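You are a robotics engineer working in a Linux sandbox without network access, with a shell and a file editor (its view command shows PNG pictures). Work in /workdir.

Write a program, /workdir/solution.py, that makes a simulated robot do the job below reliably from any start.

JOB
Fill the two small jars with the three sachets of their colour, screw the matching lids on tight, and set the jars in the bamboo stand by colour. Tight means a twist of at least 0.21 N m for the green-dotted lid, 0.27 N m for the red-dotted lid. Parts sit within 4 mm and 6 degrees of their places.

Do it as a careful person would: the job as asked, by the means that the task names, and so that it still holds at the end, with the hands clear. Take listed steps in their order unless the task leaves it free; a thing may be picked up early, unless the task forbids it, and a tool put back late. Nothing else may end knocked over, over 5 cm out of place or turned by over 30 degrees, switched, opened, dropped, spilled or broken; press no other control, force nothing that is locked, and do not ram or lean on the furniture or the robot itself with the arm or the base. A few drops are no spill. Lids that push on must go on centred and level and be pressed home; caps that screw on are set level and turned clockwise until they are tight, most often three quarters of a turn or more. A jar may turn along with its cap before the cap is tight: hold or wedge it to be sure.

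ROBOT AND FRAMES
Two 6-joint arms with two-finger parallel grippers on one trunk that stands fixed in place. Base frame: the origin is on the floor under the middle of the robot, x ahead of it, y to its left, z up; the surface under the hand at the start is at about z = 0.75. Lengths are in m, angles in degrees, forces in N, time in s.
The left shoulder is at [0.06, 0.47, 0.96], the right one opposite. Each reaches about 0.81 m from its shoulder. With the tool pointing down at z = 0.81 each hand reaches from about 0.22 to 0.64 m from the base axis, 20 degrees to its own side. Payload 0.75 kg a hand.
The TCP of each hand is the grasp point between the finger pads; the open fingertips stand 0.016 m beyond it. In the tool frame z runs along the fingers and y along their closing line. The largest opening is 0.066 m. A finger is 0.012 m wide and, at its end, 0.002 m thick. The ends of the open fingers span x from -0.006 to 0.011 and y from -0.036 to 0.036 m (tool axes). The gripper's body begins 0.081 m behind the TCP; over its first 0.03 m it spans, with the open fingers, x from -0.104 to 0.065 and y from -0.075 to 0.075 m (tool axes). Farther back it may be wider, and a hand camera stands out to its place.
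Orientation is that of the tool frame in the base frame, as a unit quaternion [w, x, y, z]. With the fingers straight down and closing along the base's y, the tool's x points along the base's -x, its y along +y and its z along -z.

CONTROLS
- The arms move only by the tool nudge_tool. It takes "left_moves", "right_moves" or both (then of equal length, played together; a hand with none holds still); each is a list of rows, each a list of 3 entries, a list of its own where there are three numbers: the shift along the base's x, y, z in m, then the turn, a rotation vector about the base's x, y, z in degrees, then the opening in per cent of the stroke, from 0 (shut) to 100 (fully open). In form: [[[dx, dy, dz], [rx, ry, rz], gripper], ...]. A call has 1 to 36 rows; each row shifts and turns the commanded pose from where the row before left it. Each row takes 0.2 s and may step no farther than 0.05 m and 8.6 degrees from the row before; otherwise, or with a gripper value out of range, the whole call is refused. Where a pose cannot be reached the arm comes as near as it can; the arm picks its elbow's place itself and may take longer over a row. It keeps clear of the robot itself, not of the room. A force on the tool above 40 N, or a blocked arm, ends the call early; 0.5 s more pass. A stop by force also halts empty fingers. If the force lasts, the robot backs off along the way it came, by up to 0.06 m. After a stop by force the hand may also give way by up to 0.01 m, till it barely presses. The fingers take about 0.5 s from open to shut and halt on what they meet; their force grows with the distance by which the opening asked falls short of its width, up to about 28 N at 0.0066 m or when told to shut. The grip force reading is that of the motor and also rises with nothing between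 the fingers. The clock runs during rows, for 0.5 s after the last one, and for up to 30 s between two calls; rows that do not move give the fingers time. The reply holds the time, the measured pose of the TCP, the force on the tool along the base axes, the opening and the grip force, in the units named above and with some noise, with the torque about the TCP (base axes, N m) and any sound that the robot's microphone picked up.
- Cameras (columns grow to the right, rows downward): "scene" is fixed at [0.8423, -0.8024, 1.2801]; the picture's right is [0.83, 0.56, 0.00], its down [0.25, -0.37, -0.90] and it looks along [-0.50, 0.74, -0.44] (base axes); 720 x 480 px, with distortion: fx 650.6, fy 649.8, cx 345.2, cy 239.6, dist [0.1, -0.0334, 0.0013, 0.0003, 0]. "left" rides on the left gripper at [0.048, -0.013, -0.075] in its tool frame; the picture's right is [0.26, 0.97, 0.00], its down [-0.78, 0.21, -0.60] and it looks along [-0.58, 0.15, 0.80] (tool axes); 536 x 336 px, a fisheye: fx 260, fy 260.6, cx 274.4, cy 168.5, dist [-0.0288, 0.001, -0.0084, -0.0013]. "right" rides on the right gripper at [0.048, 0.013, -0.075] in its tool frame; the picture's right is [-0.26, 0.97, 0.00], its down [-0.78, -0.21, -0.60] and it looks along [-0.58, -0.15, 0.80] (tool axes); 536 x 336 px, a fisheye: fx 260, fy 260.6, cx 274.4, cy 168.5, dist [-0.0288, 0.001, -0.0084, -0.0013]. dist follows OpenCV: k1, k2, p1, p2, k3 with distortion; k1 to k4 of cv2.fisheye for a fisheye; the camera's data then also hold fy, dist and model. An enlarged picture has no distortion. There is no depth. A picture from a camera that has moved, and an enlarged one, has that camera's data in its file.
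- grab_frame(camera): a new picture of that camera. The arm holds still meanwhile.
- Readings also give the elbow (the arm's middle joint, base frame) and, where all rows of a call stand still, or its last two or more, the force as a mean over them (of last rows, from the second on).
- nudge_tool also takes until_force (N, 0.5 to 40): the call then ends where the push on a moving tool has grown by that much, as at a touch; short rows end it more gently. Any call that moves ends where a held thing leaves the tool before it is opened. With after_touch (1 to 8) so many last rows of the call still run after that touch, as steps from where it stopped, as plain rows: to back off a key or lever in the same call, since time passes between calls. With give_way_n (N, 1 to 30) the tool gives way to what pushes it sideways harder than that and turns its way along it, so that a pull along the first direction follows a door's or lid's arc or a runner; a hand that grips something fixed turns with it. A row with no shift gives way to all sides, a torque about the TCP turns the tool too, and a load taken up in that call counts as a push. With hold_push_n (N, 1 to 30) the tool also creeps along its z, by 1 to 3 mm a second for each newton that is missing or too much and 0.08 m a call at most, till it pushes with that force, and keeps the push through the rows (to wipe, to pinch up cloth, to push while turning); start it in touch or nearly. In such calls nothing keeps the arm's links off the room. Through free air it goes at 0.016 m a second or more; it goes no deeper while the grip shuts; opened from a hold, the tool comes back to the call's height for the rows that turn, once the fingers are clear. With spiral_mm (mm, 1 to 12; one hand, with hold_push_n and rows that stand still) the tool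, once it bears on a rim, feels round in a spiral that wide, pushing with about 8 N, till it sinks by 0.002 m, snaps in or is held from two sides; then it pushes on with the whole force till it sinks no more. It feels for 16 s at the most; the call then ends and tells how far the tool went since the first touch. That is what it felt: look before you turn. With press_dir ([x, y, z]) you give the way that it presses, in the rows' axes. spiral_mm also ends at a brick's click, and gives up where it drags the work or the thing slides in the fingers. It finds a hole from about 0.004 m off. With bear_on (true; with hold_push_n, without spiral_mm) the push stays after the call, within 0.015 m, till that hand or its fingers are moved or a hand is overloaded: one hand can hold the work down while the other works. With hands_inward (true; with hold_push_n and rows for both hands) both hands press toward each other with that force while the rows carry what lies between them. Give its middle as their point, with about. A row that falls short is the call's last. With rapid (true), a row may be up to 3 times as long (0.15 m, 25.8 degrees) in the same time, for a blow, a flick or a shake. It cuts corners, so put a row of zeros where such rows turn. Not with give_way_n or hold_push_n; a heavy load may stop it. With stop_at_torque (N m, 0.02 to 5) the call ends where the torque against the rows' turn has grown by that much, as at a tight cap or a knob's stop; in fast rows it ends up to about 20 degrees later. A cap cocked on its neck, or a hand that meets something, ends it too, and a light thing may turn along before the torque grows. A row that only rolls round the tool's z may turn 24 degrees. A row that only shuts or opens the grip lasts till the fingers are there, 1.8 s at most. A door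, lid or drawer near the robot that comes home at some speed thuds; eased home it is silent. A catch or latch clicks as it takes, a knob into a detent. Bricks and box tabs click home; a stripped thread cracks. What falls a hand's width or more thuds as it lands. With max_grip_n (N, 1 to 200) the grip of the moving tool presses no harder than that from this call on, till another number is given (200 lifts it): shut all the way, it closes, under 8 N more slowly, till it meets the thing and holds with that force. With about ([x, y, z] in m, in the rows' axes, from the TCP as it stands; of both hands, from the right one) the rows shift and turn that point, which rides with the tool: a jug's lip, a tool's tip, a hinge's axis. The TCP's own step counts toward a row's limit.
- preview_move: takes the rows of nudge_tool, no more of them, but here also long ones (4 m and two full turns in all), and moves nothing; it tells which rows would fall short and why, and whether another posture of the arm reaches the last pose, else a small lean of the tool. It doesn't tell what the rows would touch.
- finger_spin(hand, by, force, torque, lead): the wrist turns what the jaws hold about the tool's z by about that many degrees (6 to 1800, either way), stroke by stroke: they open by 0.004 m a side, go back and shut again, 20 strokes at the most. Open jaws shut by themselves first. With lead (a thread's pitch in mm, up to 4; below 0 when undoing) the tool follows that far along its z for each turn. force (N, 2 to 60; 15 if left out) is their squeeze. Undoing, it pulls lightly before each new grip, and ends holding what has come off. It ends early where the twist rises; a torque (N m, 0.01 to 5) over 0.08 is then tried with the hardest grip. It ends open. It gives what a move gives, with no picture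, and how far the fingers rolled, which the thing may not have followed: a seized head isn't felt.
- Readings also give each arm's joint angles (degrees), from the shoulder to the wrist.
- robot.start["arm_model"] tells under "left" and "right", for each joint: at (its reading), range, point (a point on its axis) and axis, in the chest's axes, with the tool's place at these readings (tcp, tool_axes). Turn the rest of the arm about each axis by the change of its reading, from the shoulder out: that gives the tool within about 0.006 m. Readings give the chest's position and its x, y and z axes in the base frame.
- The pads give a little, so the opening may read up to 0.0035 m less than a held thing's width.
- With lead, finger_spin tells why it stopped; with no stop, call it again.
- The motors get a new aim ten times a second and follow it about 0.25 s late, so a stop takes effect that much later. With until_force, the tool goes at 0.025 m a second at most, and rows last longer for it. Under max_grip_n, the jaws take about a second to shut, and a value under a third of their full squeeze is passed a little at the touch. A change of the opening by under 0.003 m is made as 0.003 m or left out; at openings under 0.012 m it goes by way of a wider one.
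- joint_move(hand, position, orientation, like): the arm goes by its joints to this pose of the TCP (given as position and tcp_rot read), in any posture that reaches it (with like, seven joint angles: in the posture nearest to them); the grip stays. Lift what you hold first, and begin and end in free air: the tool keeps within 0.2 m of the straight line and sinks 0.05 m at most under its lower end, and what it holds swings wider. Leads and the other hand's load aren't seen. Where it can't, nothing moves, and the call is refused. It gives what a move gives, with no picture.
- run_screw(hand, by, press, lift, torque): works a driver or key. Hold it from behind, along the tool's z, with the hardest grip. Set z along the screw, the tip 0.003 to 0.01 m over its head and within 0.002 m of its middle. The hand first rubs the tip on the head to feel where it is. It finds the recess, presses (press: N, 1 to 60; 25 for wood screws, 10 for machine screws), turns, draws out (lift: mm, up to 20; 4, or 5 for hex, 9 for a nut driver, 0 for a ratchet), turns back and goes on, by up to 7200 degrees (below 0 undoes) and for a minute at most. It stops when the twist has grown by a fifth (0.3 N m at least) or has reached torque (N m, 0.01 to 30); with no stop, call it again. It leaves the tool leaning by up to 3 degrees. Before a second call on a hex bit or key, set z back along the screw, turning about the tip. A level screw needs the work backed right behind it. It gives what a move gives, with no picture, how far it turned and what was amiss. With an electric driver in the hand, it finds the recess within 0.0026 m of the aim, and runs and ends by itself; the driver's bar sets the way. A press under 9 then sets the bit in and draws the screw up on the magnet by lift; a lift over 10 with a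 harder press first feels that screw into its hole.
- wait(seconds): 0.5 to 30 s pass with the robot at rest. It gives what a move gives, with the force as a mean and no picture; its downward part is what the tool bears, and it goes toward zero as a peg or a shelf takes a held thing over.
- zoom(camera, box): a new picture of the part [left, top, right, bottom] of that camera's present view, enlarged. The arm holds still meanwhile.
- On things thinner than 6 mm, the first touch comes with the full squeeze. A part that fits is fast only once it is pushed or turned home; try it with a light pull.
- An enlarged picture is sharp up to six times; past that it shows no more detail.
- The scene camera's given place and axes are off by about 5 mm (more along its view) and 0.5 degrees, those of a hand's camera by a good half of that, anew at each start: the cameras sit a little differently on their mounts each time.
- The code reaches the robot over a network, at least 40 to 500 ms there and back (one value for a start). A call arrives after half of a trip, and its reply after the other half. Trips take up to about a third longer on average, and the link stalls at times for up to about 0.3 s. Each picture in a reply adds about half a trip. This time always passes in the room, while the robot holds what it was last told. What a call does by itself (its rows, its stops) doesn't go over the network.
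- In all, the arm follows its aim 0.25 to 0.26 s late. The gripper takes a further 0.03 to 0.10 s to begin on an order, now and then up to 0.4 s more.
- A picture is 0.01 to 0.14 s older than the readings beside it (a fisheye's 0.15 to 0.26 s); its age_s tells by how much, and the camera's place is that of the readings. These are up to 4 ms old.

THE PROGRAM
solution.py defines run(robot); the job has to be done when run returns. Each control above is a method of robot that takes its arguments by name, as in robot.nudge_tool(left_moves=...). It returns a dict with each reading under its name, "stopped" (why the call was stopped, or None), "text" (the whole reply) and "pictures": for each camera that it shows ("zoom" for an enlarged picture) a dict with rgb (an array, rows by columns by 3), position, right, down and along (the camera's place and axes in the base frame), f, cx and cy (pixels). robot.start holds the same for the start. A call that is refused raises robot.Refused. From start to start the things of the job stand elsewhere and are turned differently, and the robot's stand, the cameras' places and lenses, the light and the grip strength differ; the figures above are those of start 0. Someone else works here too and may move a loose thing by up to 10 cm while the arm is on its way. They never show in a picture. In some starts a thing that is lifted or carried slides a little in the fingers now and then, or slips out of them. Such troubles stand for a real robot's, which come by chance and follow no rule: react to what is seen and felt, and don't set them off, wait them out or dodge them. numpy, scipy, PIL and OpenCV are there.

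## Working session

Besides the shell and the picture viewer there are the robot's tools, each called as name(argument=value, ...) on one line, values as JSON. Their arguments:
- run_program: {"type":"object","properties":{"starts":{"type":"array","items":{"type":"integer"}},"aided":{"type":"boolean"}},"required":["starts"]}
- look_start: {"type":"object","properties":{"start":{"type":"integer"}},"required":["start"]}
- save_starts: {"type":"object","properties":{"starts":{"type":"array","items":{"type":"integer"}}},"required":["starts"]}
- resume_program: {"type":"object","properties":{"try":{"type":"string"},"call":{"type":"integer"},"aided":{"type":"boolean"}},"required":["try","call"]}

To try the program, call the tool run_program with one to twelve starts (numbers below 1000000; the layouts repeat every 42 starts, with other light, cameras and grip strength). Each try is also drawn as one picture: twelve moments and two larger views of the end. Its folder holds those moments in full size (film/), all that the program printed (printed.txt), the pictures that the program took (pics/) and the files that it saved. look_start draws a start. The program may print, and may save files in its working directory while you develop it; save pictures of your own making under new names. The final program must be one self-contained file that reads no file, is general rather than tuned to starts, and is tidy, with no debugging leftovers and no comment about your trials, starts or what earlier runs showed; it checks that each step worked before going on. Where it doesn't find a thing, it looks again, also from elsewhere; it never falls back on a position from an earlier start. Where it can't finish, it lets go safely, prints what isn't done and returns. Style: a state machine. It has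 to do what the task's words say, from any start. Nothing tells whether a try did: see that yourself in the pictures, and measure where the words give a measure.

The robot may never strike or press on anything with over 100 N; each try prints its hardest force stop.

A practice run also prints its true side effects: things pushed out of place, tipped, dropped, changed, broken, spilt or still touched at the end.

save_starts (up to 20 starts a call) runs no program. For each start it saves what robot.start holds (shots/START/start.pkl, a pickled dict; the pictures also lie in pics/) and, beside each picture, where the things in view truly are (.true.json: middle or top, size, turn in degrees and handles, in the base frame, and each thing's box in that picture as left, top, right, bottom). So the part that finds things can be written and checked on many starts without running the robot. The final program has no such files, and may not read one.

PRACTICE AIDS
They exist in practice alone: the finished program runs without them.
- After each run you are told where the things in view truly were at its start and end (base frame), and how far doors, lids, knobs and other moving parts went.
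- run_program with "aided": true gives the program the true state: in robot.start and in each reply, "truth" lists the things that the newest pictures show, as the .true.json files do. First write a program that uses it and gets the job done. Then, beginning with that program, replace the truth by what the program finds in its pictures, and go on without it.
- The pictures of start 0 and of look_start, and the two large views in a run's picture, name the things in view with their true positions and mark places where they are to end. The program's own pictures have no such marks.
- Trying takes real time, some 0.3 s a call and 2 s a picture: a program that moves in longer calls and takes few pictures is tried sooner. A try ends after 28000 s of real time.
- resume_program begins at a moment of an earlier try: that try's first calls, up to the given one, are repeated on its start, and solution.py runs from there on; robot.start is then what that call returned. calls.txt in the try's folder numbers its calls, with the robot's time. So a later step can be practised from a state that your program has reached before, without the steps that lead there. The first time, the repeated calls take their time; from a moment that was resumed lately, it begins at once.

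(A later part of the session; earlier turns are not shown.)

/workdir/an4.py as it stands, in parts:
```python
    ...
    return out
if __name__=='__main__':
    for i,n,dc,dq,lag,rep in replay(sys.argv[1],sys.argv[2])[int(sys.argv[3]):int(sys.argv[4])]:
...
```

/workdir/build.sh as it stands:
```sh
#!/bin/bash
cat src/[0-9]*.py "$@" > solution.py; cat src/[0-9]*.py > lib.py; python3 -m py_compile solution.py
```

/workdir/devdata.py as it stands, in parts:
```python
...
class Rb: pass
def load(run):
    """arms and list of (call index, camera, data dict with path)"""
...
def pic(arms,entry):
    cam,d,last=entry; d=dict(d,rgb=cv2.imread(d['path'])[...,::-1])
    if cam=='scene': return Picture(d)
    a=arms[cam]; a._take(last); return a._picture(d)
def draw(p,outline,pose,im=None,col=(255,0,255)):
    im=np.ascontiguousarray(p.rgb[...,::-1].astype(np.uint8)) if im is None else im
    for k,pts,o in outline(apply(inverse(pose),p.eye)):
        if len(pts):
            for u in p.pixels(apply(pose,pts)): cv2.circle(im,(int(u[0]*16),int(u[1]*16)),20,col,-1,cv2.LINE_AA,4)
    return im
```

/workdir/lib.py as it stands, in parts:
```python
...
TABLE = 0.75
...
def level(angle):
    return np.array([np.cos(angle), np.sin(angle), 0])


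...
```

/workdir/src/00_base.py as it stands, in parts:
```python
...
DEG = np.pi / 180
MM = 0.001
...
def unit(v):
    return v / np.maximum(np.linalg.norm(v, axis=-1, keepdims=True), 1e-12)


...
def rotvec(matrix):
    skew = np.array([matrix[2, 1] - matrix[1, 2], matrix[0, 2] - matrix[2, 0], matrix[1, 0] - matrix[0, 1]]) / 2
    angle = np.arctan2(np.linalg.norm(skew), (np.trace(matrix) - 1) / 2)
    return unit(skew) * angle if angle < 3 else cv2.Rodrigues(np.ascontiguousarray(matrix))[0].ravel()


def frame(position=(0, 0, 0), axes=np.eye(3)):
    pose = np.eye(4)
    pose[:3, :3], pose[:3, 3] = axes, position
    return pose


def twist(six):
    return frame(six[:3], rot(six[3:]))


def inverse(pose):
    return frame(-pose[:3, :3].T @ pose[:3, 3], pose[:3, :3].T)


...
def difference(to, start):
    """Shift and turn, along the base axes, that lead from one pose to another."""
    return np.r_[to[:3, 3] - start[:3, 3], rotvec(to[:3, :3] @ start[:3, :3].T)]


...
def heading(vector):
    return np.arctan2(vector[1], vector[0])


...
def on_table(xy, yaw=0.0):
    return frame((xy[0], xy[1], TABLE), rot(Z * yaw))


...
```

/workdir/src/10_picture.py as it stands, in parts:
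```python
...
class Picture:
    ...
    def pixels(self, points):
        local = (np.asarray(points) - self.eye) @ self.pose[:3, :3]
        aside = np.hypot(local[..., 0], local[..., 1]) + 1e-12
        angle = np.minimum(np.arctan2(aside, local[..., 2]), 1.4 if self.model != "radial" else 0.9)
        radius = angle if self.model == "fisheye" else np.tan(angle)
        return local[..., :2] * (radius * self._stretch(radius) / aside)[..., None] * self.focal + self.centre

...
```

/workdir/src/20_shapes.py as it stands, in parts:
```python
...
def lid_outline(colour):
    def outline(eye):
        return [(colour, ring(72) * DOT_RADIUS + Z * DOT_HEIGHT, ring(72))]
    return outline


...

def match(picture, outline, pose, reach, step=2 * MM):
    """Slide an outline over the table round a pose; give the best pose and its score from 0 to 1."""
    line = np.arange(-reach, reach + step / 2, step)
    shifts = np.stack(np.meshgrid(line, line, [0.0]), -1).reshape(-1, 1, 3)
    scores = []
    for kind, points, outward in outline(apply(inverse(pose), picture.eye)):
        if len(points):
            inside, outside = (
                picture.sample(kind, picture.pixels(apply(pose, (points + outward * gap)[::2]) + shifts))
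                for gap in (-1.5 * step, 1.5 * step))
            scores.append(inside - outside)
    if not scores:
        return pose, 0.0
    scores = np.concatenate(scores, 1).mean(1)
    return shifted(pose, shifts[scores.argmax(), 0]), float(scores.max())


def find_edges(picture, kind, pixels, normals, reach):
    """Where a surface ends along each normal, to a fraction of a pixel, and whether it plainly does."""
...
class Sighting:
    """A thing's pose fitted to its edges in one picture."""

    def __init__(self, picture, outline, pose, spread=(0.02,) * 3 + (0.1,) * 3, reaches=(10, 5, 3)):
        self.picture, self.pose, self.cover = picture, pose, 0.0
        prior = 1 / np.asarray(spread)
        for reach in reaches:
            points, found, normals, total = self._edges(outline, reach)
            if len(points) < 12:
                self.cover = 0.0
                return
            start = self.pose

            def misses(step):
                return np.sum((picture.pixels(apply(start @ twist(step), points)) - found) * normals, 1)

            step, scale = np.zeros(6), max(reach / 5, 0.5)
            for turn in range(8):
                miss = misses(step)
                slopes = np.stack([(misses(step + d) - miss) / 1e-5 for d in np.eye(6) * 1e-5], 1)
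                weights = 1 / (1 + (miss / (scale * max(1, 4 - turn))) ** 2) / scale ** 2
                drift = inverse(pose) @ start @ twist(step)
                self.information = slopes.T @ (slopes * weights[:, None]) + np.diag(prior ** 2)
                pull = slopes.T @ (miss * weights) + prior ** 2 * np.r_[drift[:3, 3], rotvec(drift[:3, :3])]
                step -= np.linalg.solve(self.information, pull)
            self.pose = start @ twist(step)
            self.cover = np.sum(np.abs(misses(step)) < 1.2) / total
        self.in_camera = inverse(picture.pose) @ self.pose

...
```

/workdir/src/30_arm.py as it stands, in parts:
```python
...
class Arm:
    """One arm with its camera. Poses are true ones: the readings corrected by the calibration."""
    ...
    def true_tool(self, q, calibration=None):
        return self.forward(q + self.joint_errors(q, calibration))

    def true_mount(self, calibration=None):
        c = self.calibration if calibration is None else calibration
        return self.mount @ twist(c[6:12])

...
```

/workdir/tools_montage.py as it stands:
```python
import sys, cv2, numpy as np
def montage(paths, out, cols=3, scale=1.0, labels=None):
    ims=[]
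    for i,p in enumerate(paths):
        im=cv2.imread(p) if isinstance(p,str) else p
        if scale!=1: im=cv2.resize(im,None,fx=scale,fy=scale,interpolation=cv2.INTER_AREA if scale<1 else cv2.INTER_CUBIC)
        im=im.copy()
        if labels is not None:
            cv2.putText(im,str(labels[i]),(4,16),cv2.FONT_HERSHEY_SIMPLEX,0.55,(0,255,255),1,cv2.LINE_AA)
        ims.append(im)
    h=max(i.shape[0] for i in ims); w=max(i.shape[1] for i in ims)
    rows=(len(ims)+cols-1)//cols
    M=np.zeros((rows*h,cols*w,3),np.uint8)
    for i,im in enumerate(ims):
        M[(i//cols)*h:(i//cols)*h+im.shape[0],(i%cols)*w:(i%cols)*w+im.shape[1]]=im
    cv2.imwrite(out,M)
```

```bash
cd /workdir && ./build.sh && cat > an7.py <<'EOF'
from devdata import *
from tools_montage import montage
import sys,time
run=sys.argv[1]
arms,pics,log,start=load(run)
marks=pickle.load(open(run+'/marks.pkl','rb'))
T=start['truth']
ims=[];labs=[]
for side,name,P,q,ci in marks:
    if name not in('lid','stand'): continue
    p=pic(arms,pics[ci])
    t0=time.time()
    if name=='lid':
        t=[t for t in T if 'lid' in t['name'] and np.allclose(t['centre'],P)][0]
        col='red' if 'red' in t['name'] else 'green'
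        o=lid_outline(col); pose=on_table(P)
    else:
        t=[t for t in T if 'stand' in t['name']][0]; o=stand_outline; pose=on_table(P,t['yaw']*DEG)
    m,sc=match(p,o,pose,0.03,2*MM)
    s=Sighting(p,o,m)
    d=difference(s.pose,pose)
    print(side,name,ci,'score %.2f cover %.2f'%(sc,s.cover),d[:3]*1000,d[3:]/DEG,'%.2fs'%(time.time()-t0))
    ims.append(draw(p,o,s.pose)); labs.append('%s %d %.2f'%(side,ci,s.cover))
montage(ims[:24],'tmp/a.png',6,0.5,labs)
EOF
python3 an7.py runs/006_start2
```

```text
right lid 39 score 1.00 cover 1.00 [-9.11  5.58 -1.64] [1.28 1.06 0.  ] 0.02s
right lid 40 score 1.00 cover 1.00 [-12.03   5.85  -3.78] [1.61 1.86 0.  ] 0.02s
right stand 41 score 0.59 cover 0.64 [-4.87  2.21 -2.31] [ 1.81  1.34 -1.53] 0.02s
right lid 49 score 1.00 cover 1.00 [-7.46  5.95 -2.74] [0.9 1.7 0. ] 0.02s
right stand 50 score 0.54 cover 0.57 [-2.99  0.27 -0.88] [ 1.73  1.85 -2.  ] 0.02s
right lid 60 score 1.00 cover 1.00 [-10.02   0.86  -2.48] [0.97 2.06 0.  ] 0.02s
right lid 61 score 1.00 cover 1.00 [-13.57   1.32  -4.05] [1.28 2.29 0.  ] 0.02s
right stand 62 score 0.59 cover 0.69 [-5.86 -4.67 -3.45] [ 0.83  1.67 -2.63] 0.02s
right lid 70 score 1.00 cover 1.00 [-5.54  8.32  0.56] [1.34 3.61 0.  ] 0.02s
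right lid 71 score 1.00 cover 1.00 [-7.47  8.92 -1.42] [ 2.39  1.56 -0.  ] 0.02s
right stand 72 score 0.37 cover 0.34 [-0.02  4.93 -0.45] [ 2.21  0.98 -0.15] 0.02s
right stand 82 score 0.62 cover 0.99 [-2.28 -0.52 -2.37] [ 1.63  2.16 -1.78] 0.02s
right lid 92 score 1.00 cover 1.00 [-10.09  10.61  -2.76] [2.7  2.01 0.  ] 0.02s
right stand 93 score 0.95 cover 1.00 [-6.2   7.68 -2.35] [ 2.44  2.01 -1.01] 0.02s
right stand 99 score 0.89 cover 1.00 [-1.22  5.16  0.53] [ 2.03  1.84 -1.74] 0.02s
right lid 104 score 1.00 cover 1.00 [-3.83 -0.65 -1.98] [ 1.16  1.57 -0.  ] 0.02s
right lid 105 score 1.00 cover 1.00 [-8.1  -0.05 -3.64] [1.22 1.64 0.  ] 0.02s
right stand 106 score 0.35 cover 0.44 [ 2.58 -8.85 -4.27] [0.63 2.08 0.63] 0.02s
right lid 115 score 1.00 cover 1.00 [-2.13 -2.98 -1.98] [ 1.1   1.51 -0.  ] 0.02s
right lid 116 score 1.00 cover 1.00 [-6.95 -2.25 -3.12] [ 1.1   1.52 -0.  ] 0.02s
right stand 117 score 0.23 cover 0.47 [  1.12 -13.45  -0.67] [-0.15  2.67 -0.85] 0.02s
right lid 127 score 1.00 cover 1.00 [-8.88  5.52 -1.48] [ 1.65  1.03 -0.  ] 0.02s
right lid 128 score 1.00 cover 1.00 [-11.81   5.8   -3.66] [1.51 1.81 0.  ] 0.02s
right stand 129 score 0.59 cover 0.64 [-4.77  1.89 -2.19] [ 1.92  1.5  -1.5 ] 0.02s
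left stand 140 score 1.00 cover 1.00 [16.18  4.87 -5.38] [ 1.1  -2.22  1.48] 0.02s
left stand 148 score 0.83 cover 0.80 [14.31  5.04 -5.02] [ 0.88 -1.9   1.54] 0.02s
left stand 156 score 0.04 cover 0.00 [ 8. 16.  0.] [0. 0. 0.] 0.01s
left stand 161 score 1.00 cover 0.99 [17.38  8.04 -4.18] [ 1.41 -2.63  1.63] 0.02s
left stand 171 score 0.79 cover 1.00 [14.02  9.45 -9.58] [ 2.37 -1.7   0.54] 0.02s
left stand 181 score 0.99 cover 1.00 [ 9.92  0.23 -4.55] [ 0.76 -1.62  1.08] 0.02s
left stand 189 score 0.19 cover 0.16 [13.22  9.76 -0.7 ] [ 3.36 -3.24 -0.13] 0.02s
```

View /workdir/tmp/a.png

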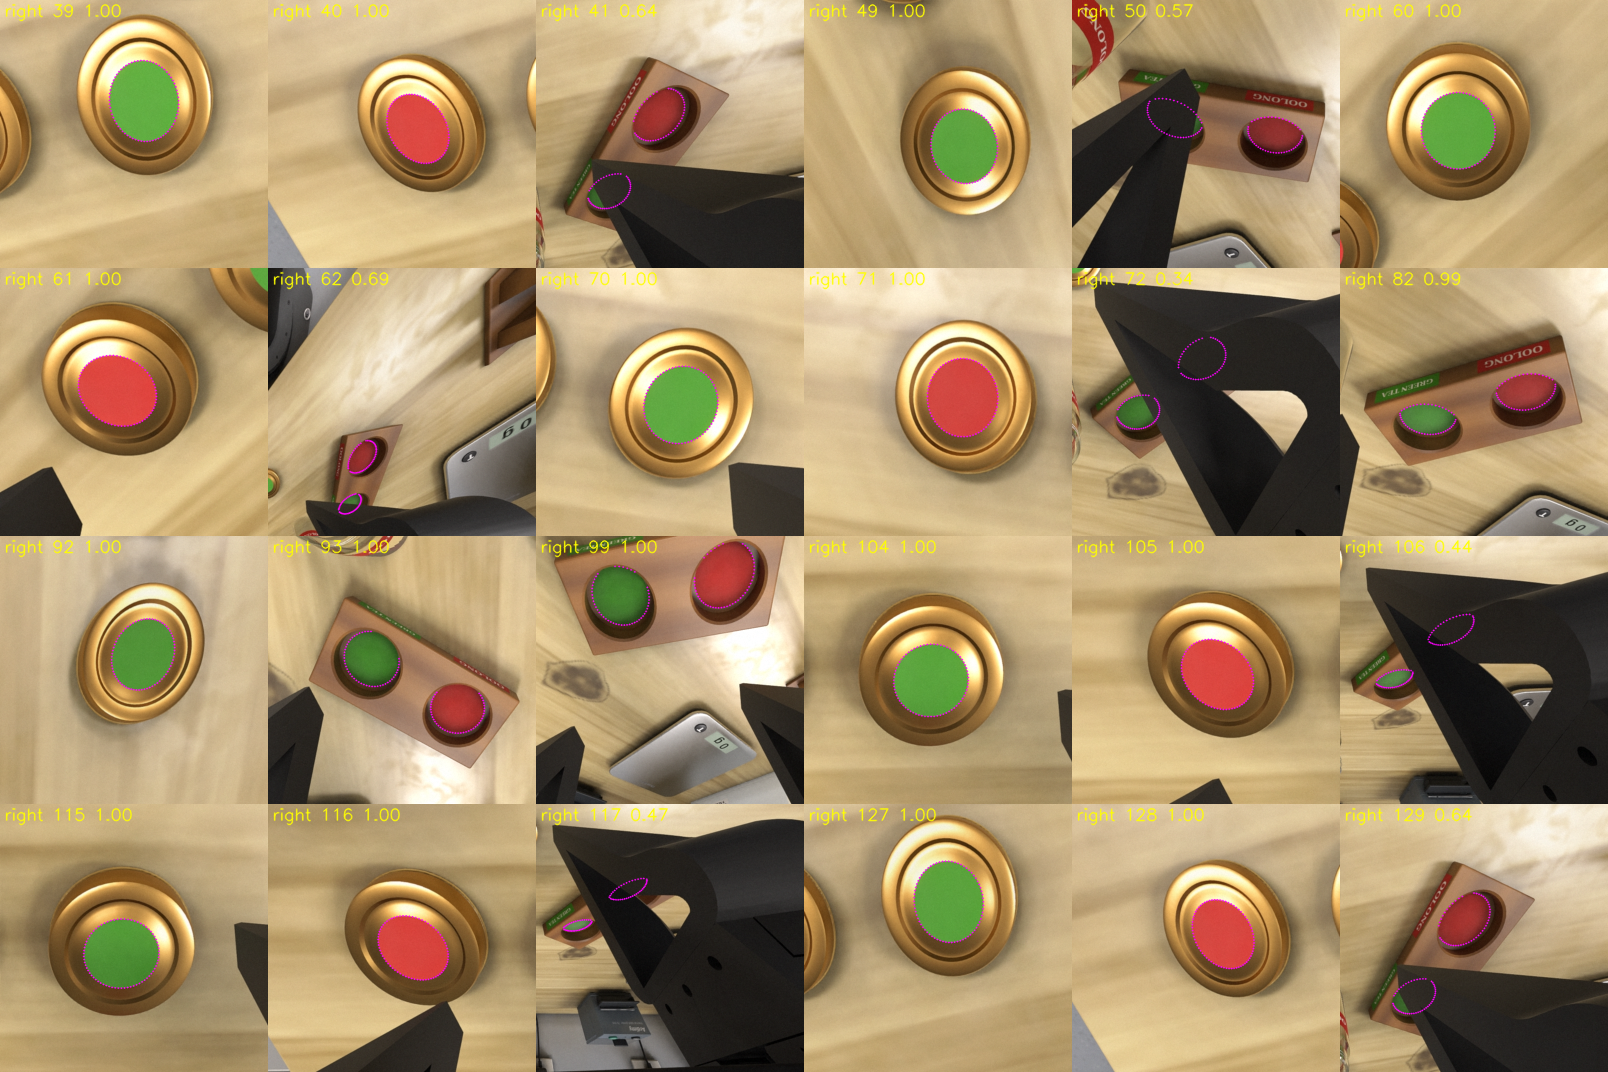

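```bash
cd /workdir && cat > an8.py <<'EOF'
from devdata import *
from tools_montage import montage
import sys,time
ims=[];labs=[]
for run in ['runs/006_start2']:
    arms,pics,log,start=load(run)
    marks=pickle.load(open(run+'/marks.pkl','rb'))
    for side,name,P,q,ci in marks:
        if name!='finger' or side!='right': continue
        p=pic(arms,pics[ci]); a=arms[side]; p.pose=a.mount
        im=np.ascontiguousarray((255*(p.rgb[...,::-1]/255)**0.5).astype(np.uint8))
        s,w=P
        for x in(-0.006,0,0.006,0.011):
            for z in (0,0.008,0.016):
                u=p.pixels([x,s*w/2,z]); cv2.circle(im,(int(u[0]),int(u[1])),3,(255,0,255),-1)
        ims.append(im); labs.append('%s %d %.4f'%(side,s,w))
montage(ims[:6],'tmp/a.png',3,1,labs)
EOF
python3 an8.py
```

```text
(no output)
```

View /workdir/tmp/a.png

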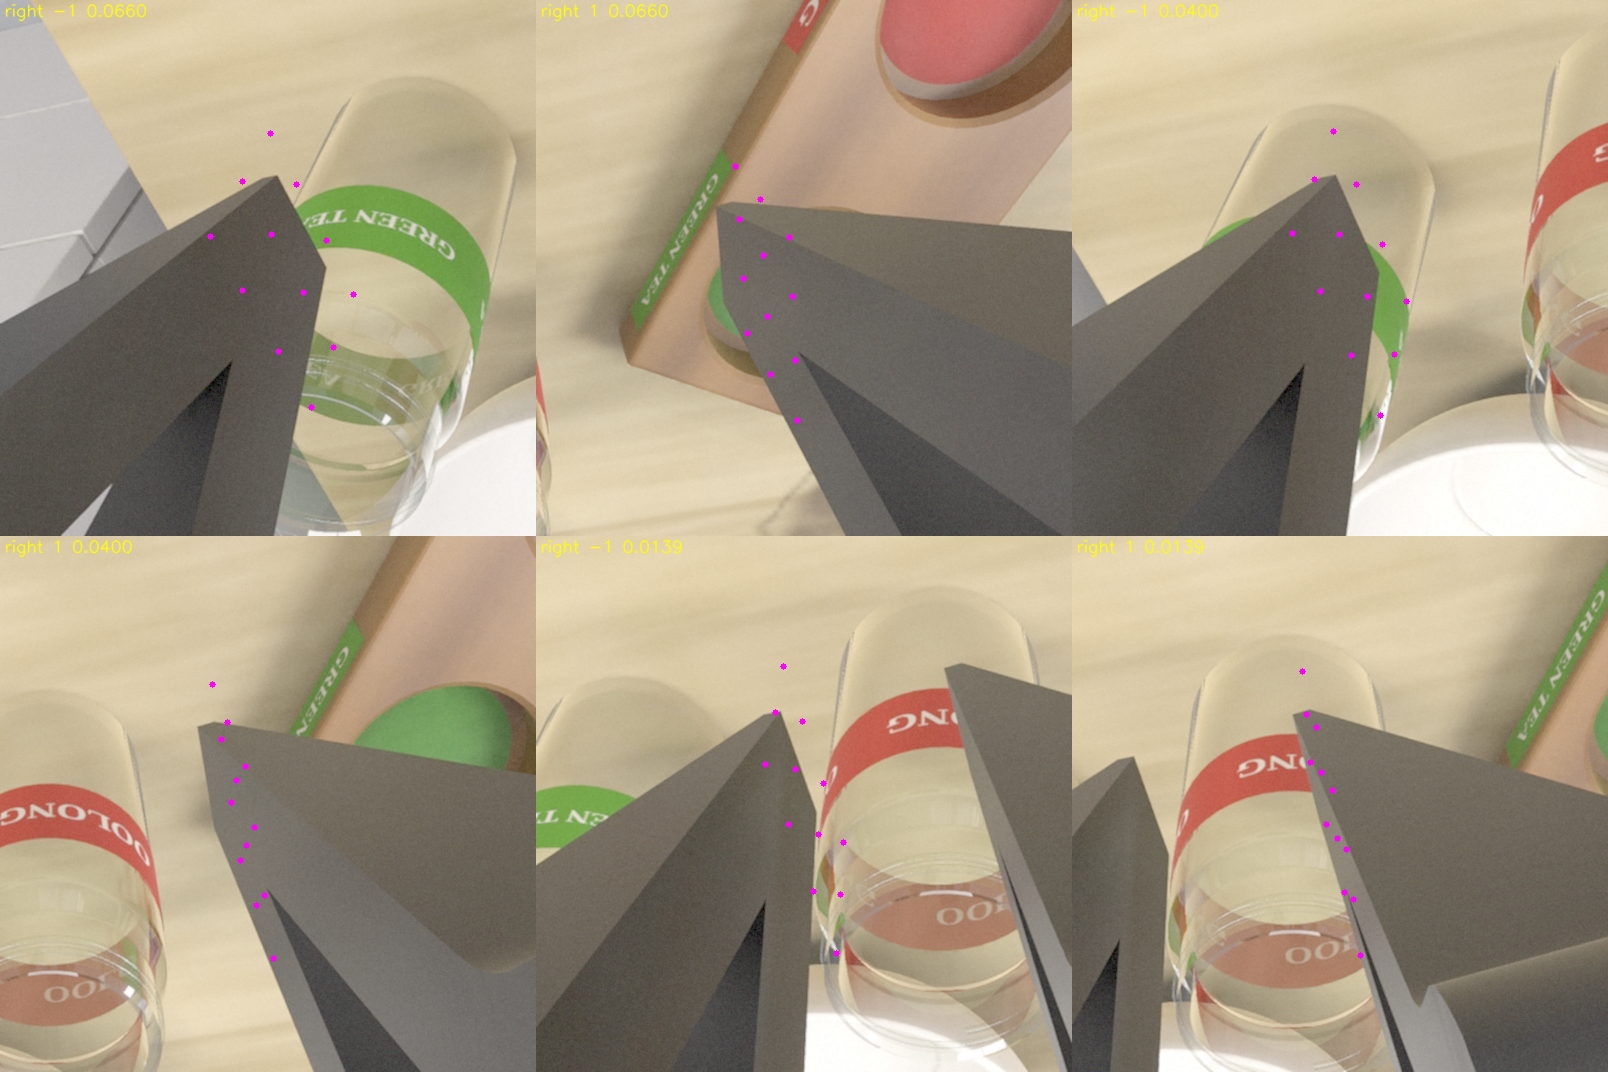

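```bash
cd /workdir && cat > an9.py <<'EOF'
from devdata import *
from tools_montage import montage
import sys,time
obs=[]
for run in ['runs/006_start2','runs/006_start12','runs/006_start21','runs/006_start34']:
    arms,pics,log,start=load(run)
    marks=pickle.load(open(run+'/marks.pkl','rb'))
    for side,name,P,q,ci in marks:
        if name!='finger': continue
        p=pic(arms,pics[ci]); a=arms[side]; p.pose=a.mount
        obs.append((run+side,p,a.mount,P[0],P[1]))
hands=sorted(set(o[0] for o in obs))
# structure
def lines(S,s,w,n=14):
    x0,y0,z0,x1,y1,z1,x2,y2,z2,ax,ay,cx,cy=S
    m=np.array([1,s,1]); o=np.array([0,w/2,0])
    P0,P1,P2=np.array([x0,y0,z0])+o,np.array([x1,y1,z1])+o,np.array([x2,y2,z2])+o
    t=np.linspace(0.12,0.88,n)[:,None]
    A=P2+np.array([ax,ay,-1])*0.016*t; B=P0+(P1-P0)*t; C=P0+np.array([cx,cy,-1])*0.016*t
    return [(A*m,np.array([1,0,0.3])),(B*m,np.array([0,0,1.])),(C*m,np.array([-1,0,0.]))]
# hand initial
o=[o for o in obs if o[0]=='runs/006_start2right']
man=[(0,[(325,267),(277,176),(264,179),(0,323),(275,535)]),(1,[(187,295),(181,207),(196,202),(535,231),(321,535)]),(2,[(307,272),(264,175),(250,178),(0,311),(275,535)]),(3,[(214,290),(198,190),(214,186),(535,238),(345,535)])]
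def rman(v):
    S=v[:13]; out=[]
    for i,px in man:
        _,p,mt,s,w=o[i]; p.pose=mt@twist(np.r_[v[13:16],0,0,0]); m=np.array([1,s,1]); oo=np.array([0,w/2,0])
        Ps=[(S[3*k:3*k+3]+oo)*m for k in range(3)]
        for k in range(3): out+=list(p.pixels(Ps[k])-px[k])
        for P,d,u in((Ps[2],np.array([S[9],S[10],-1])*m,px[3]),(Ps[0],np.array([S[11],S[12],-1])*m,px[4])):
            a,b=p.pixels(P),p.pixels(P+d*0.01); e=unit(b-a); out.append(e[0]*(u[1]-a[1])-e[1]*(u[0]-a[0]))
    return np.r_[out,v[13:16]/0.003,S[1]/0.001,S[4]/0.001,(S[2]-S[5])/0.001,S[12]/0.02]
v=least_squares(rman,np.r_[-.006,0,.016,.006,0,.016,.006,.002,.016,.3,.3,-.2,0,0,0,0],x_scale=0.001).x
print(v*1000, np.abs(rman(v)).max())
S=v[:13]; M={h:np.zeros(6) for h in hands}
for it,reach in enumerate([60,30,12,6,4]):
    E=[]
    for h,p,mt,s,w in obs:
        p.pose=mt@twist(M[h])
        for k,(pts,outw) in enumerate(lines(S,s,w)):
            px=p.pixels(pts); e=unit(px[-1]-px[0]); nrm=np.array([e[1],-e[0]]); nrm*=np.sign(nrm@(p.pixels(pts[5]+outw*MM)-px[5])); nrm=np.tile(nrm,(len(px),1))
            f,ok=find_edges(p,'dark',px,nrm,reach)
            if ok.sum()>4: E.append((h,p,mt,s,w,k,f,nrm,ok))
    def res(v,fix):
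        SS=S if fix else v[:13]; out=[]
        for h,p,mt,s,w,k,f,nrm,ok in E:
            i=hands.index(h); p.pose=mt@twist(v[13+6*i:19+6*i])
            out.append(np.sum((p.pixels(lines(SS,s,w)[k][0])-f)*nrm,1)[ok])
        return np.r_[np.concatenate(out),(v[13:].reshape(-1,6)/np.r_[[.003]*3,[.3*DEG]*3]).ravel(),(v[:13]-S)/np.r_[[.005]*9,[.2]*4],(v[2]-v[5])/0.0003,(v[8]-v[5])/0.0003,(v[6]-v[3])/0.0003]
    r=least_squares(res,np.r_[S,np.concatenate([M[h] for h in hands])],args=(it<2,),x_scale=0.001,loss='soft_l1',max_nfev=12)
    if it>=2: S=r.x[:13]
    for i,h in enumerate(hands): M[h]=r.x[13+6*i:19+6*i]
    print(it,len(E),np.median(np.abs(r.fun)),np.percentile(np.abs(r.fun),90),S*1000)
for h in hands: print(h,M[h][:3]*1000,M[h][3:]/DEG)
pickle.dump((S,M),open('tmp/finger.pkl','wb'))
EOF
time python3 an9.py
```

```text
[  -2.84    0.09   17.36    7.17   -0.09   16.67    7.05    1.33   17.07  206.2   472.57 -590.11  224.29    1.54   -0.33   -0.24] 11.21452990381761
0 185 1.6019340515549558 9.603328504631564 [  -2.84    0.09   17.36    7.17   -0.09   16.67    7.05    1.33   17.07  206.2   472.57 -590.11  224.29]
1 184 1.0380264645986101 7.138060964410488 [  -2.84    0.09   17.36    7.17   -0.09   16.67    7.05    1.33   17.07  206.2   472.57 -590.11  224.29]
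2 184 0.6606943096918618 2.412373069571084 [  -2.1    -0.6    15.19    6.91    0.23   17.61    6.91    1.37   17.43  202.78  471.31 -590.56  221.16]
3 184 0.23998024635427526 0.7623306058659219 [  -2.49   -0.14   16.96    7.2     0.01   17.31    7.33    1.85   17.19  204.34  427.58 -317.84   78.82]
4 181 0.20604138147397555 0.5924647341814628 [  -2.49   -0.12   17.05    7.3     0.01   17.34    7.33    1.74   17.35  203.85  430.74 -352.96   97.33]
runs/006_start12left [ 1.23 -1.21 -5.92] [-0.15  0.05  0.31]
runs/006_start12right [-2.11  0.65 -1.1 ] [-0.06  0.32 -0.03]
runs/006_start21left [ 0.88 -0.15  0.82] [ 0.13  0.08 -0.19]
runs/006_start21right [-0.03 -0.63  1.89] [-0.01  0.08 -0.1 ]
runs/006_start2left [-0.35  1.2  -2.94] [0.16 0.08 0.  ]
runs/006_start2right [ 1.2  -0.05 -0.34] [0.34 0.14 0.43]
runs/006_start34left [ 1.57 -1.51  3.84] [-0.05 -0.02 -0.09]
runs/006_start34right [2.35 2.7  1.94] [-0.14  0.03 -0.06]
real	0m26.437s
user	0m30.171s
sys	0m0.368s
```

```bash
cd /workdir && cat > an10.py <<'EOF'
from devdata import *
S,_=pickle.load(open('tmp/finger.pkl','rb'))
def lines(S,s,w,n=14):
    x0,y0,z0,x1,y1,z1,x2,y2,z2,ax,ay,cx,cy=S
    m=np.array([1,s,1]); o=np.array([0,w/2,0])
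    P0,P1,P2=np.array([x0,y0,z0])+o,np.array([x1,y1,z1])+o,np.array([x2,y2,z2])+o
    t=np.linspace(0.15,0.85,n)[:,None]
    A=P2+np.array([ax,ay,-1])*0.016*t; B=P0+(P1-P0)*t; C=P0+np.array([cx,cy,-1])*0.016*t
    return [(A*m,np.array([1,0,0.3])),(B*m,np.array([0,0,1.])),(C*m,np.array([-1,0,0.]))]
out={'left':[],'right':[]}
for k in range(40):
    r=Rb(); r.start=pickle.load(open('shots/%d/start.pkl'%k,'rb'))
    for side in out:
        a=Arm(r,side); p=a.lens; w=r.start[side+'_opening']; M=np.zeros(6)
        for reach in (14,8,4,3):
            p.pose=a.mount@twist(M); E=[]
            for s in(-1,1):
                for pts,outw in lines(S,s,w):
                    px=p.pixels(pts); e=unit(px[-1]-px[0]); nrm=np.array([e[1],-e[0]]); nrm*=np.sign(nrm@(p.pixels(pts[5]+outw*MM)-px[5])); nrm=np.tile(nrm,(len(px),1))
                    f,ok=find_edges(p,'dark',px,nrm,reach); E.append(np.c_[pts,f,nrm][ok])
            E=np.concatenate(E)
            def res(v):
                p.pose=a.mount@twist(v); return np.r_[np.sum((p.pixels(E[:,:3])-E[:,3:5])*E[:,5:],1),v/np.r_[[.01]*3,[.1*DEG]*3]]
            rr=least_squares(res,M,x_scale=0.001,loss='soft_l1',f_scale=0.5); M=rr.x
        if len(E)>70 and np.percentile(np.abs(rr.fun),90)<0.6: out[side].append(a.mount[:3,:3]@M[:3]*1000)
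for s in out:
    o=np.array(out[s]); print(s,len(o),o.mean(0),o.std(0),o.std(0)/np.sqrt(len(o)))
EOF
time python3 an10.py
```

```text
left 34 [-0.32  1.07 -0.41] [2.57 1.33 3.38] [0.44 0.23 0.58]
right 24 [-0.84  0.02  1.43] [1.69 2.01 2.27] [0.35 0.41 0.46]
real	0m2.057s
user	0m2.124s
sys	0m0.089s
```

```bash
cd /workdir
python3 - <<'EOF'
import re
s=open('/workdir/src/20_shapes.py').read()
s=s.replace('''def match(picture''','''def finger_outline(opening):
    """The silhouette of both fingertips, in the tool's frame."""
    edges = np.array([[(7.8, 1.75, 16.8), (11.1, 8.65, 0.8), (1, 0, 0.3)],
                      [(-2.0, 0, 16.6), (7.8, 0, 16.8), (0, 0, 1)],
                      [(-2.0, 0, 16.6), (-7.6, 1.55, 0.6), (-1, 0, 0)]])
    shares = np.linspace(0.15, 0.85, 12)[:, None]
    return lambda eye: [("dark", ((start + (end - start) * shares) * MM + Y * opening / 2) * mirror, np.tile(off, (12, 1)))
                        for mirror in ((1, 1, 1), (1, -1, 1)) for start, end, off in edges]


def match(picture''')
s=s.replace("spread=(0.02,) * 3 + (0.1,) * 3","spread=(0.02, 0.02, 0.02, 0.1, 0.1, 0.5)")
open('/workdir/src/20_shapes.py','w').write(s)
EOF
./build.sh && cat > an11.py <<'EOF'
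from devdata import *
import sys,time,os
def sightings(run):
    arms,pics,log,start=load(run)
    marks=pickle.load(open(run+'/marks.pkl','rb')); T=start['truth']; recs=[]
    for side,name,P,q,ci in marks:
        if name not in('lid','stand','finger'): continue
        p=pic(arms,pics[ci]); a=arms[side]
        if name=='finger':
            if P[1]<0.06: continue
            s=Sighting(p,finger_outline(P[1]),a.true_tool(p.joints),spread=(0.005,)*3+(0.01,)*3,reaches=(50,15,5)); key='finger'; pose=None
        else:
            if name=='lid':
                t=[t for t in T if 'lid' in t['name'] and np.allclose(t['centre'],P)][0]
                key='red' if 'red' in t['name'] else 'green'; o=lid_outline(key); pose=on_table(P)
            else:
                t=[t for t in T if 'stand' in t['name']][0]; o=stand_outline; pose=on_table(P,t['yaw']*DEG); key='stand'
            m,sc=match(p,o,pose,0.03,2*MM); s=Sighting(p,o,m)
        if s.cover>(0.4 if name=='finger' else 0.75): recs.append((side,key,p.joints,s.in_camera,np.linalg.inv(s.information),pose,ci))
    return arms,recs
def adj(T):
    R,t=T[:3,:3],T[:3,3]; K=np.array([[0,-t[2],t[1]],[t[2],0,-t[0]],[-t[1],t[0],0]])
    return np.block([[R,K@R],[np.zeros((3,3)),R]])
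def solve(arms,recs,verbose=True):
    keys=['green','red','stand']; T0={r[1]:r[5] for r in recs}
    W=[]
    for side,key,q,inc,C,pose,ci in recs:
        A=adj(inverse(inc)); n=np.r_[[0.5*MM]*3,[0.1*DEG]*3] if key!='finger' else np.r_[[0.2*MM]*3,[0.1*DEG]*3]
        W.append(np.linalg.inv(np.linalg.cholesky(C+A@np.diag(n**2)@A.T)))
    pr=np.r_[np.array([1,1,1,2,2,2])*DEG,[3*MM]*3,[0.3*DEG]*3,[0.5*DEG]*3]
    def raw(v):
        out=[]
        for side,key,q,inc,C,pose,ci in recs:
            a=arms[side]; c=v[:15] if side=='left' else v[15:30]
            if key=='finger': pred=inverse(a.true_mount(c))
            else:
                i=30+3*keys.index(key); pred=inverse(a.true_tool(q,c)@a.true_mount(c))@on_table(pose[:2,3]+v[i:i+2],heading(pose[:3,0])+v[i+2])
            d=inverse(inc)@pred; out.append(np.r_[d[:3,3],rotvec(d[:3,:3])])
        return out
    def res(v): return np.r_[np.concatenate([w@r for w,r in zip(W,raw(v))]),v[:15]/pr,v[15:30]/pr,v[30:]/0.1]
    r=least_squares(res,np.zeros(39),x_scale=0.001,loss='soft_l1',f_scale=2); v=r.x
    if verbose:
        for rec,w,e in zip(recs,W,raw(v)): print(rec[0][0],rec[1].ljust(6),rec[6],e[:3]*1000,e[3:]/DEG,'%.1f'%np.linalg.norm(w@e))
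    sd=np.sqrt(np.diag(np.linalg.inv(r.jac.T@r.jac)))
    for i,s in ((0,'left'),(15,'right')):
        print(s,v[i:i+6]/DEG,v[i+6:i+9]*1000,v[i+9:i+12]/DEG,v[i+12:i+15]/DEG); print('  sd',sd[i:i+6]/DEG,sd[i+6:i+9]*1000,sd[i+9:i+12]/DEG,sd[i+12:i+15]/DEG); arms[s].calibration=v[i:i+15]
    print('places',v[30:].reshape(3,3)*[1000,1000,1/DEG])
    return v
if __name__=='__main__':
  for run in sys.argv[1:]:
    arms,recs=sightings(run); v=solve(arms,recs,len(sys.argv)<3); pickle.dump(v,open(run+'/cal.pkl','wb'))
EOF
python3 an11.py runs/006_start2; python3 an11.py runs/006_start12 runs/006_start21 runs/006_start34
```

```text
l finger 7 [-0.54 -0.46  0.86] [ 0.1  -0.01  0.23] 1.8
l finger 8 [-0.09  0.43  0.14] [ 0.09  0.01 -0.16] 1.6
l finger 16 [-0.61 -0.55  1.01] [ 0.12 -0.    0.24] 2.1
l finger 17 [-0.16  0.55  0.31] [ 0.06 -0.01 -0.16] 1.9
r finger 25 [-0.44 -0.7   1.06] [ 0.13 -0.34  0.16] 2.4
r finger 26 [-0.47  0.35  0.  ] [ 0.1  -0.08 -0.37] 2.3
r finger 34 [-0.39 -0.67  0.97] [ 0.13 -0.34  0.14] 2.3
r finger 35 [-0.71  0.46  0.56] [ 0.08  0.15 -0.32] 2.4
r green  39 [-0.29 -0.14  0.18] [ 0.01  0.89 -0.19] 0.8
r red    40 [-0.08 -0.18  0.07] [-0.01  0.06 -0.4 ] 0.3
r green  49 [ 0.1  -0.07  0.03] [ 0.96  0.28 -1.28] 1.5
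r green  60 [-0.14  0.78 -0.02] [ 0.32  0.18 -0.87] 1.1
r red    61 [ 0.23  0.12 -0.9 ] [-0.04 -0.09 -1.5 ] 0.9
r green  70 [ 1.04 -0.16  0.24] [ 0.52 -2.21 -0.13] 1.6
r red    71 [ 0.38 -0.46  0.1 ] [-0.4  -0.04  1.61] 1.0
r stand  82 [-0.1  -0.99 -0.5 ] [-0.2   0.13 -0.12] 1.9
r green  92 [ 0.22 -0.59  0.14] [-0.62  0.08 -0.03] 1.4
r stand  93 [ 0.19 -0.06 -0.04] [ 0.37  0.1  -0.07] 1.2
r stand  99 [-0.13  0.27 -0.41] [-0.05  0.01  0.02] 1.0
r green  104 [-0.33  0.15  0.  ] [ 0.18  0.19 -1.14] 0.7
r red    105 [-0.16 -0.08 -0.14] [ 0.09  0.06 -0.86] 0.4
r green  115 [-0.21  0.23 -0.04] [ 0.04  0.06 -1.2 ] 0.5
r red    116 [-0.02  0.04 -0.21] [0.02 0.04 0.1 ] 0.4
r green  127 [-0.45  0.11  0.2 ] [-0.06  0.84 -0.02] 0.8
r red    128 [-0.2  -0.15 -0.27] [ 0.    0.04 -0.5 ] 0.4
l stand  140 [ 0.71 -0.11  0.94] [-0.13 -0.13 -0.03] 1.2
l stand  148 [-0.57 -0.34  0.38] [-0.52 -0.03 -0.1 ] 2.9
l stand  161 [ 0.86 -0.    0.55] [-0.02 -0.15 -0.01] 0.9
l stand  171 [-1.85  1.39 -1.61] [0.44 0.34 0.42] 4.0
l stand  181 [ 0.42 -0.03  0.34] [-0.17 -0.12 -0.11] 1.2
left [ 1.04 -0.32  0.39 -2.58  0.34  1.74] [-0.15  0.66 -2.77] [-0.02  0.02  0.1 ] [-0.22  0.08 -0.03]
  sd [0.14 0.51 0.65 0.14 0.31 0.26] [0.31 0.25 0.35] [0.11 0.14 0.11] [0.28 0.45 0.26]
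right [ 1.31 -0.27  0.02 -2.89 -0.47 -0.29] [ 1.13 -0.31 -0.38] [0.35 0.12 0.23] [-0.04  0.03 -0.02]
  sd [0.17 0.33 0.34 0.09 0.12 0.24] [0.27 0.23 0.33] [0.08 0.12 0.12] [0.17 0.24 0.2 ]
places [[ 1.15 -0.77  2.25]
 [ 1.46 -0.84  3.61]
 [ 0.78  0.63  0.52]]
left [ 0.07 -0.22  0.02 -3.15 -2.78 -0.93] [ 1.41 -1.42 -5.78] [-0.17 -0.    0.32] [ 0.04 -0.07 -0.06]
  sd [0.17 0.59 0.74 0.16 0.41 0.28] [0.34 0.29 0.37] [0.14 0.16 0.12] [0.43 0.45 0.28]
right [-1.03 -0.44  0.71 -0.33  0.82  0.28] [-1.91  0.52 -1.18] [ 0.03  0.22 -0.08] [-0.2  -0.15  0.04]
  sd [0.22 0.43 0.45 0.08 0.13 0.3 ] [0.27 0.23 0.34] [0.07 0.12 0.13] [0.22 0.28 0.21]
places [[-0.49 -7.77 -2.06]
 [-3.55 -8.21 -1.77]
 [ 2.99 -9.16 -1.08]]
left [ 0.97 -0.53  0.73 -1.96  0.18 -1.68] [ 1.21 -0.54  1.25] [ 0.05 -0.04 -0.07] [-0.31  0.24 -0.07]
  sd [0.11 0.52 0.66 0.12 0.31 0.26] [0.31 0.25 0.34] [0.11 0.15 0.12] [0.29 0.46 0.25]
right [-0.04 -0.78  0.85  0.88 -0.88  1.48] [-0.31 -0.82  2.18] [ 0.04  0.1  -0.16] [ 0.08 -0.34  0.2 ]
  sd [0.16 0.29 0.34 0.1  0.12 0.25] [0.29 0.24 0.33] [0.08 0.13 0.13] [0.15 0.29 0.2 ]
places [[ 1.76 -0.44  0.03]
 [ 2.9  -0.18 -0.45]
 [ 0.97  1.63  0.83]]
left [ 1.52 -0.77  0.71 -2.5   0.57 -2.61] [ 1.46 -1.94  4.04] [-0.21  0.06  0.01] [ 0.07  0.12 -0.01]
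  sd [0.15 0.52 0.68 0.13 0.3  0.27] [0.31 0.25 0.32] [0.11 0.15 0.12] [0.27 0.45 0.26]
right [ 1.54 -0.52  0.92 -3.07 -2.71 -0.42] [2.1  2.43 1.86] [-0.16  0.14 -0.11] [ 0.06 -0.48  0.15]
  sd [0.21 0.38 0.38 0.12 0.13 0.32] [0.27 0.24 0.33] [0.08 0.13 0.12] [0.21 0.24 0.26]
places [[4.65 1.57 1.13]
 [7.23 0.74 4.43]
 [4.44 3.69 1.03]]
```

```bash
cd /workdir && cat > an12.py <<'EOF'
from devdata import *
import lib
from tools_montage import montage
ims=[];labs=[]
for run in ['runs/006_start2','runs/006_start21']:
    arms,pics,log,start=load(run); v=pickle.load(open(run+'/cal.pkl','rb'))
    arms['left'].calibration=v[:15]; arms['right'].calibration=v[15:30]
    marks=pickle.load(open(run+'/marks.pkl','rb'))
    for side,name,P,q,ci in marks:
        if name!='jar': continue
        p=pic(arms,pics[ci]); im=np.ascontiguousarray(p.rgb[...,::-1].astype(np.uint8))
        c=np.r_[P[:2]+v[30:].reshape(3,3)[:,:2].mean(0),TABLE]
        f=heading(p.eye-c)
        for h in np.arange(0,0.135,0.01):
            for a in np.linspace(-1.2,1.2,5):
                u=p.pixels(c+level(f+a)*0.029+Z*h); cv2.circle(im,(int(u[0]*16),int(u[1]*16)),20,(255,0,255) if round(h*100)%5 else (255,0,0),-1,cv2.LINE_AA,4)
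        ims.append(im); labs.append('%s %s %d'%(run[-4:],side,ci))
print(len(ims))
montage(ims[0:24:2][:12],'tmp/a.png',4,0.85,labs[0:24:2])
EOF
python3 an12.py
```

```text
48
```

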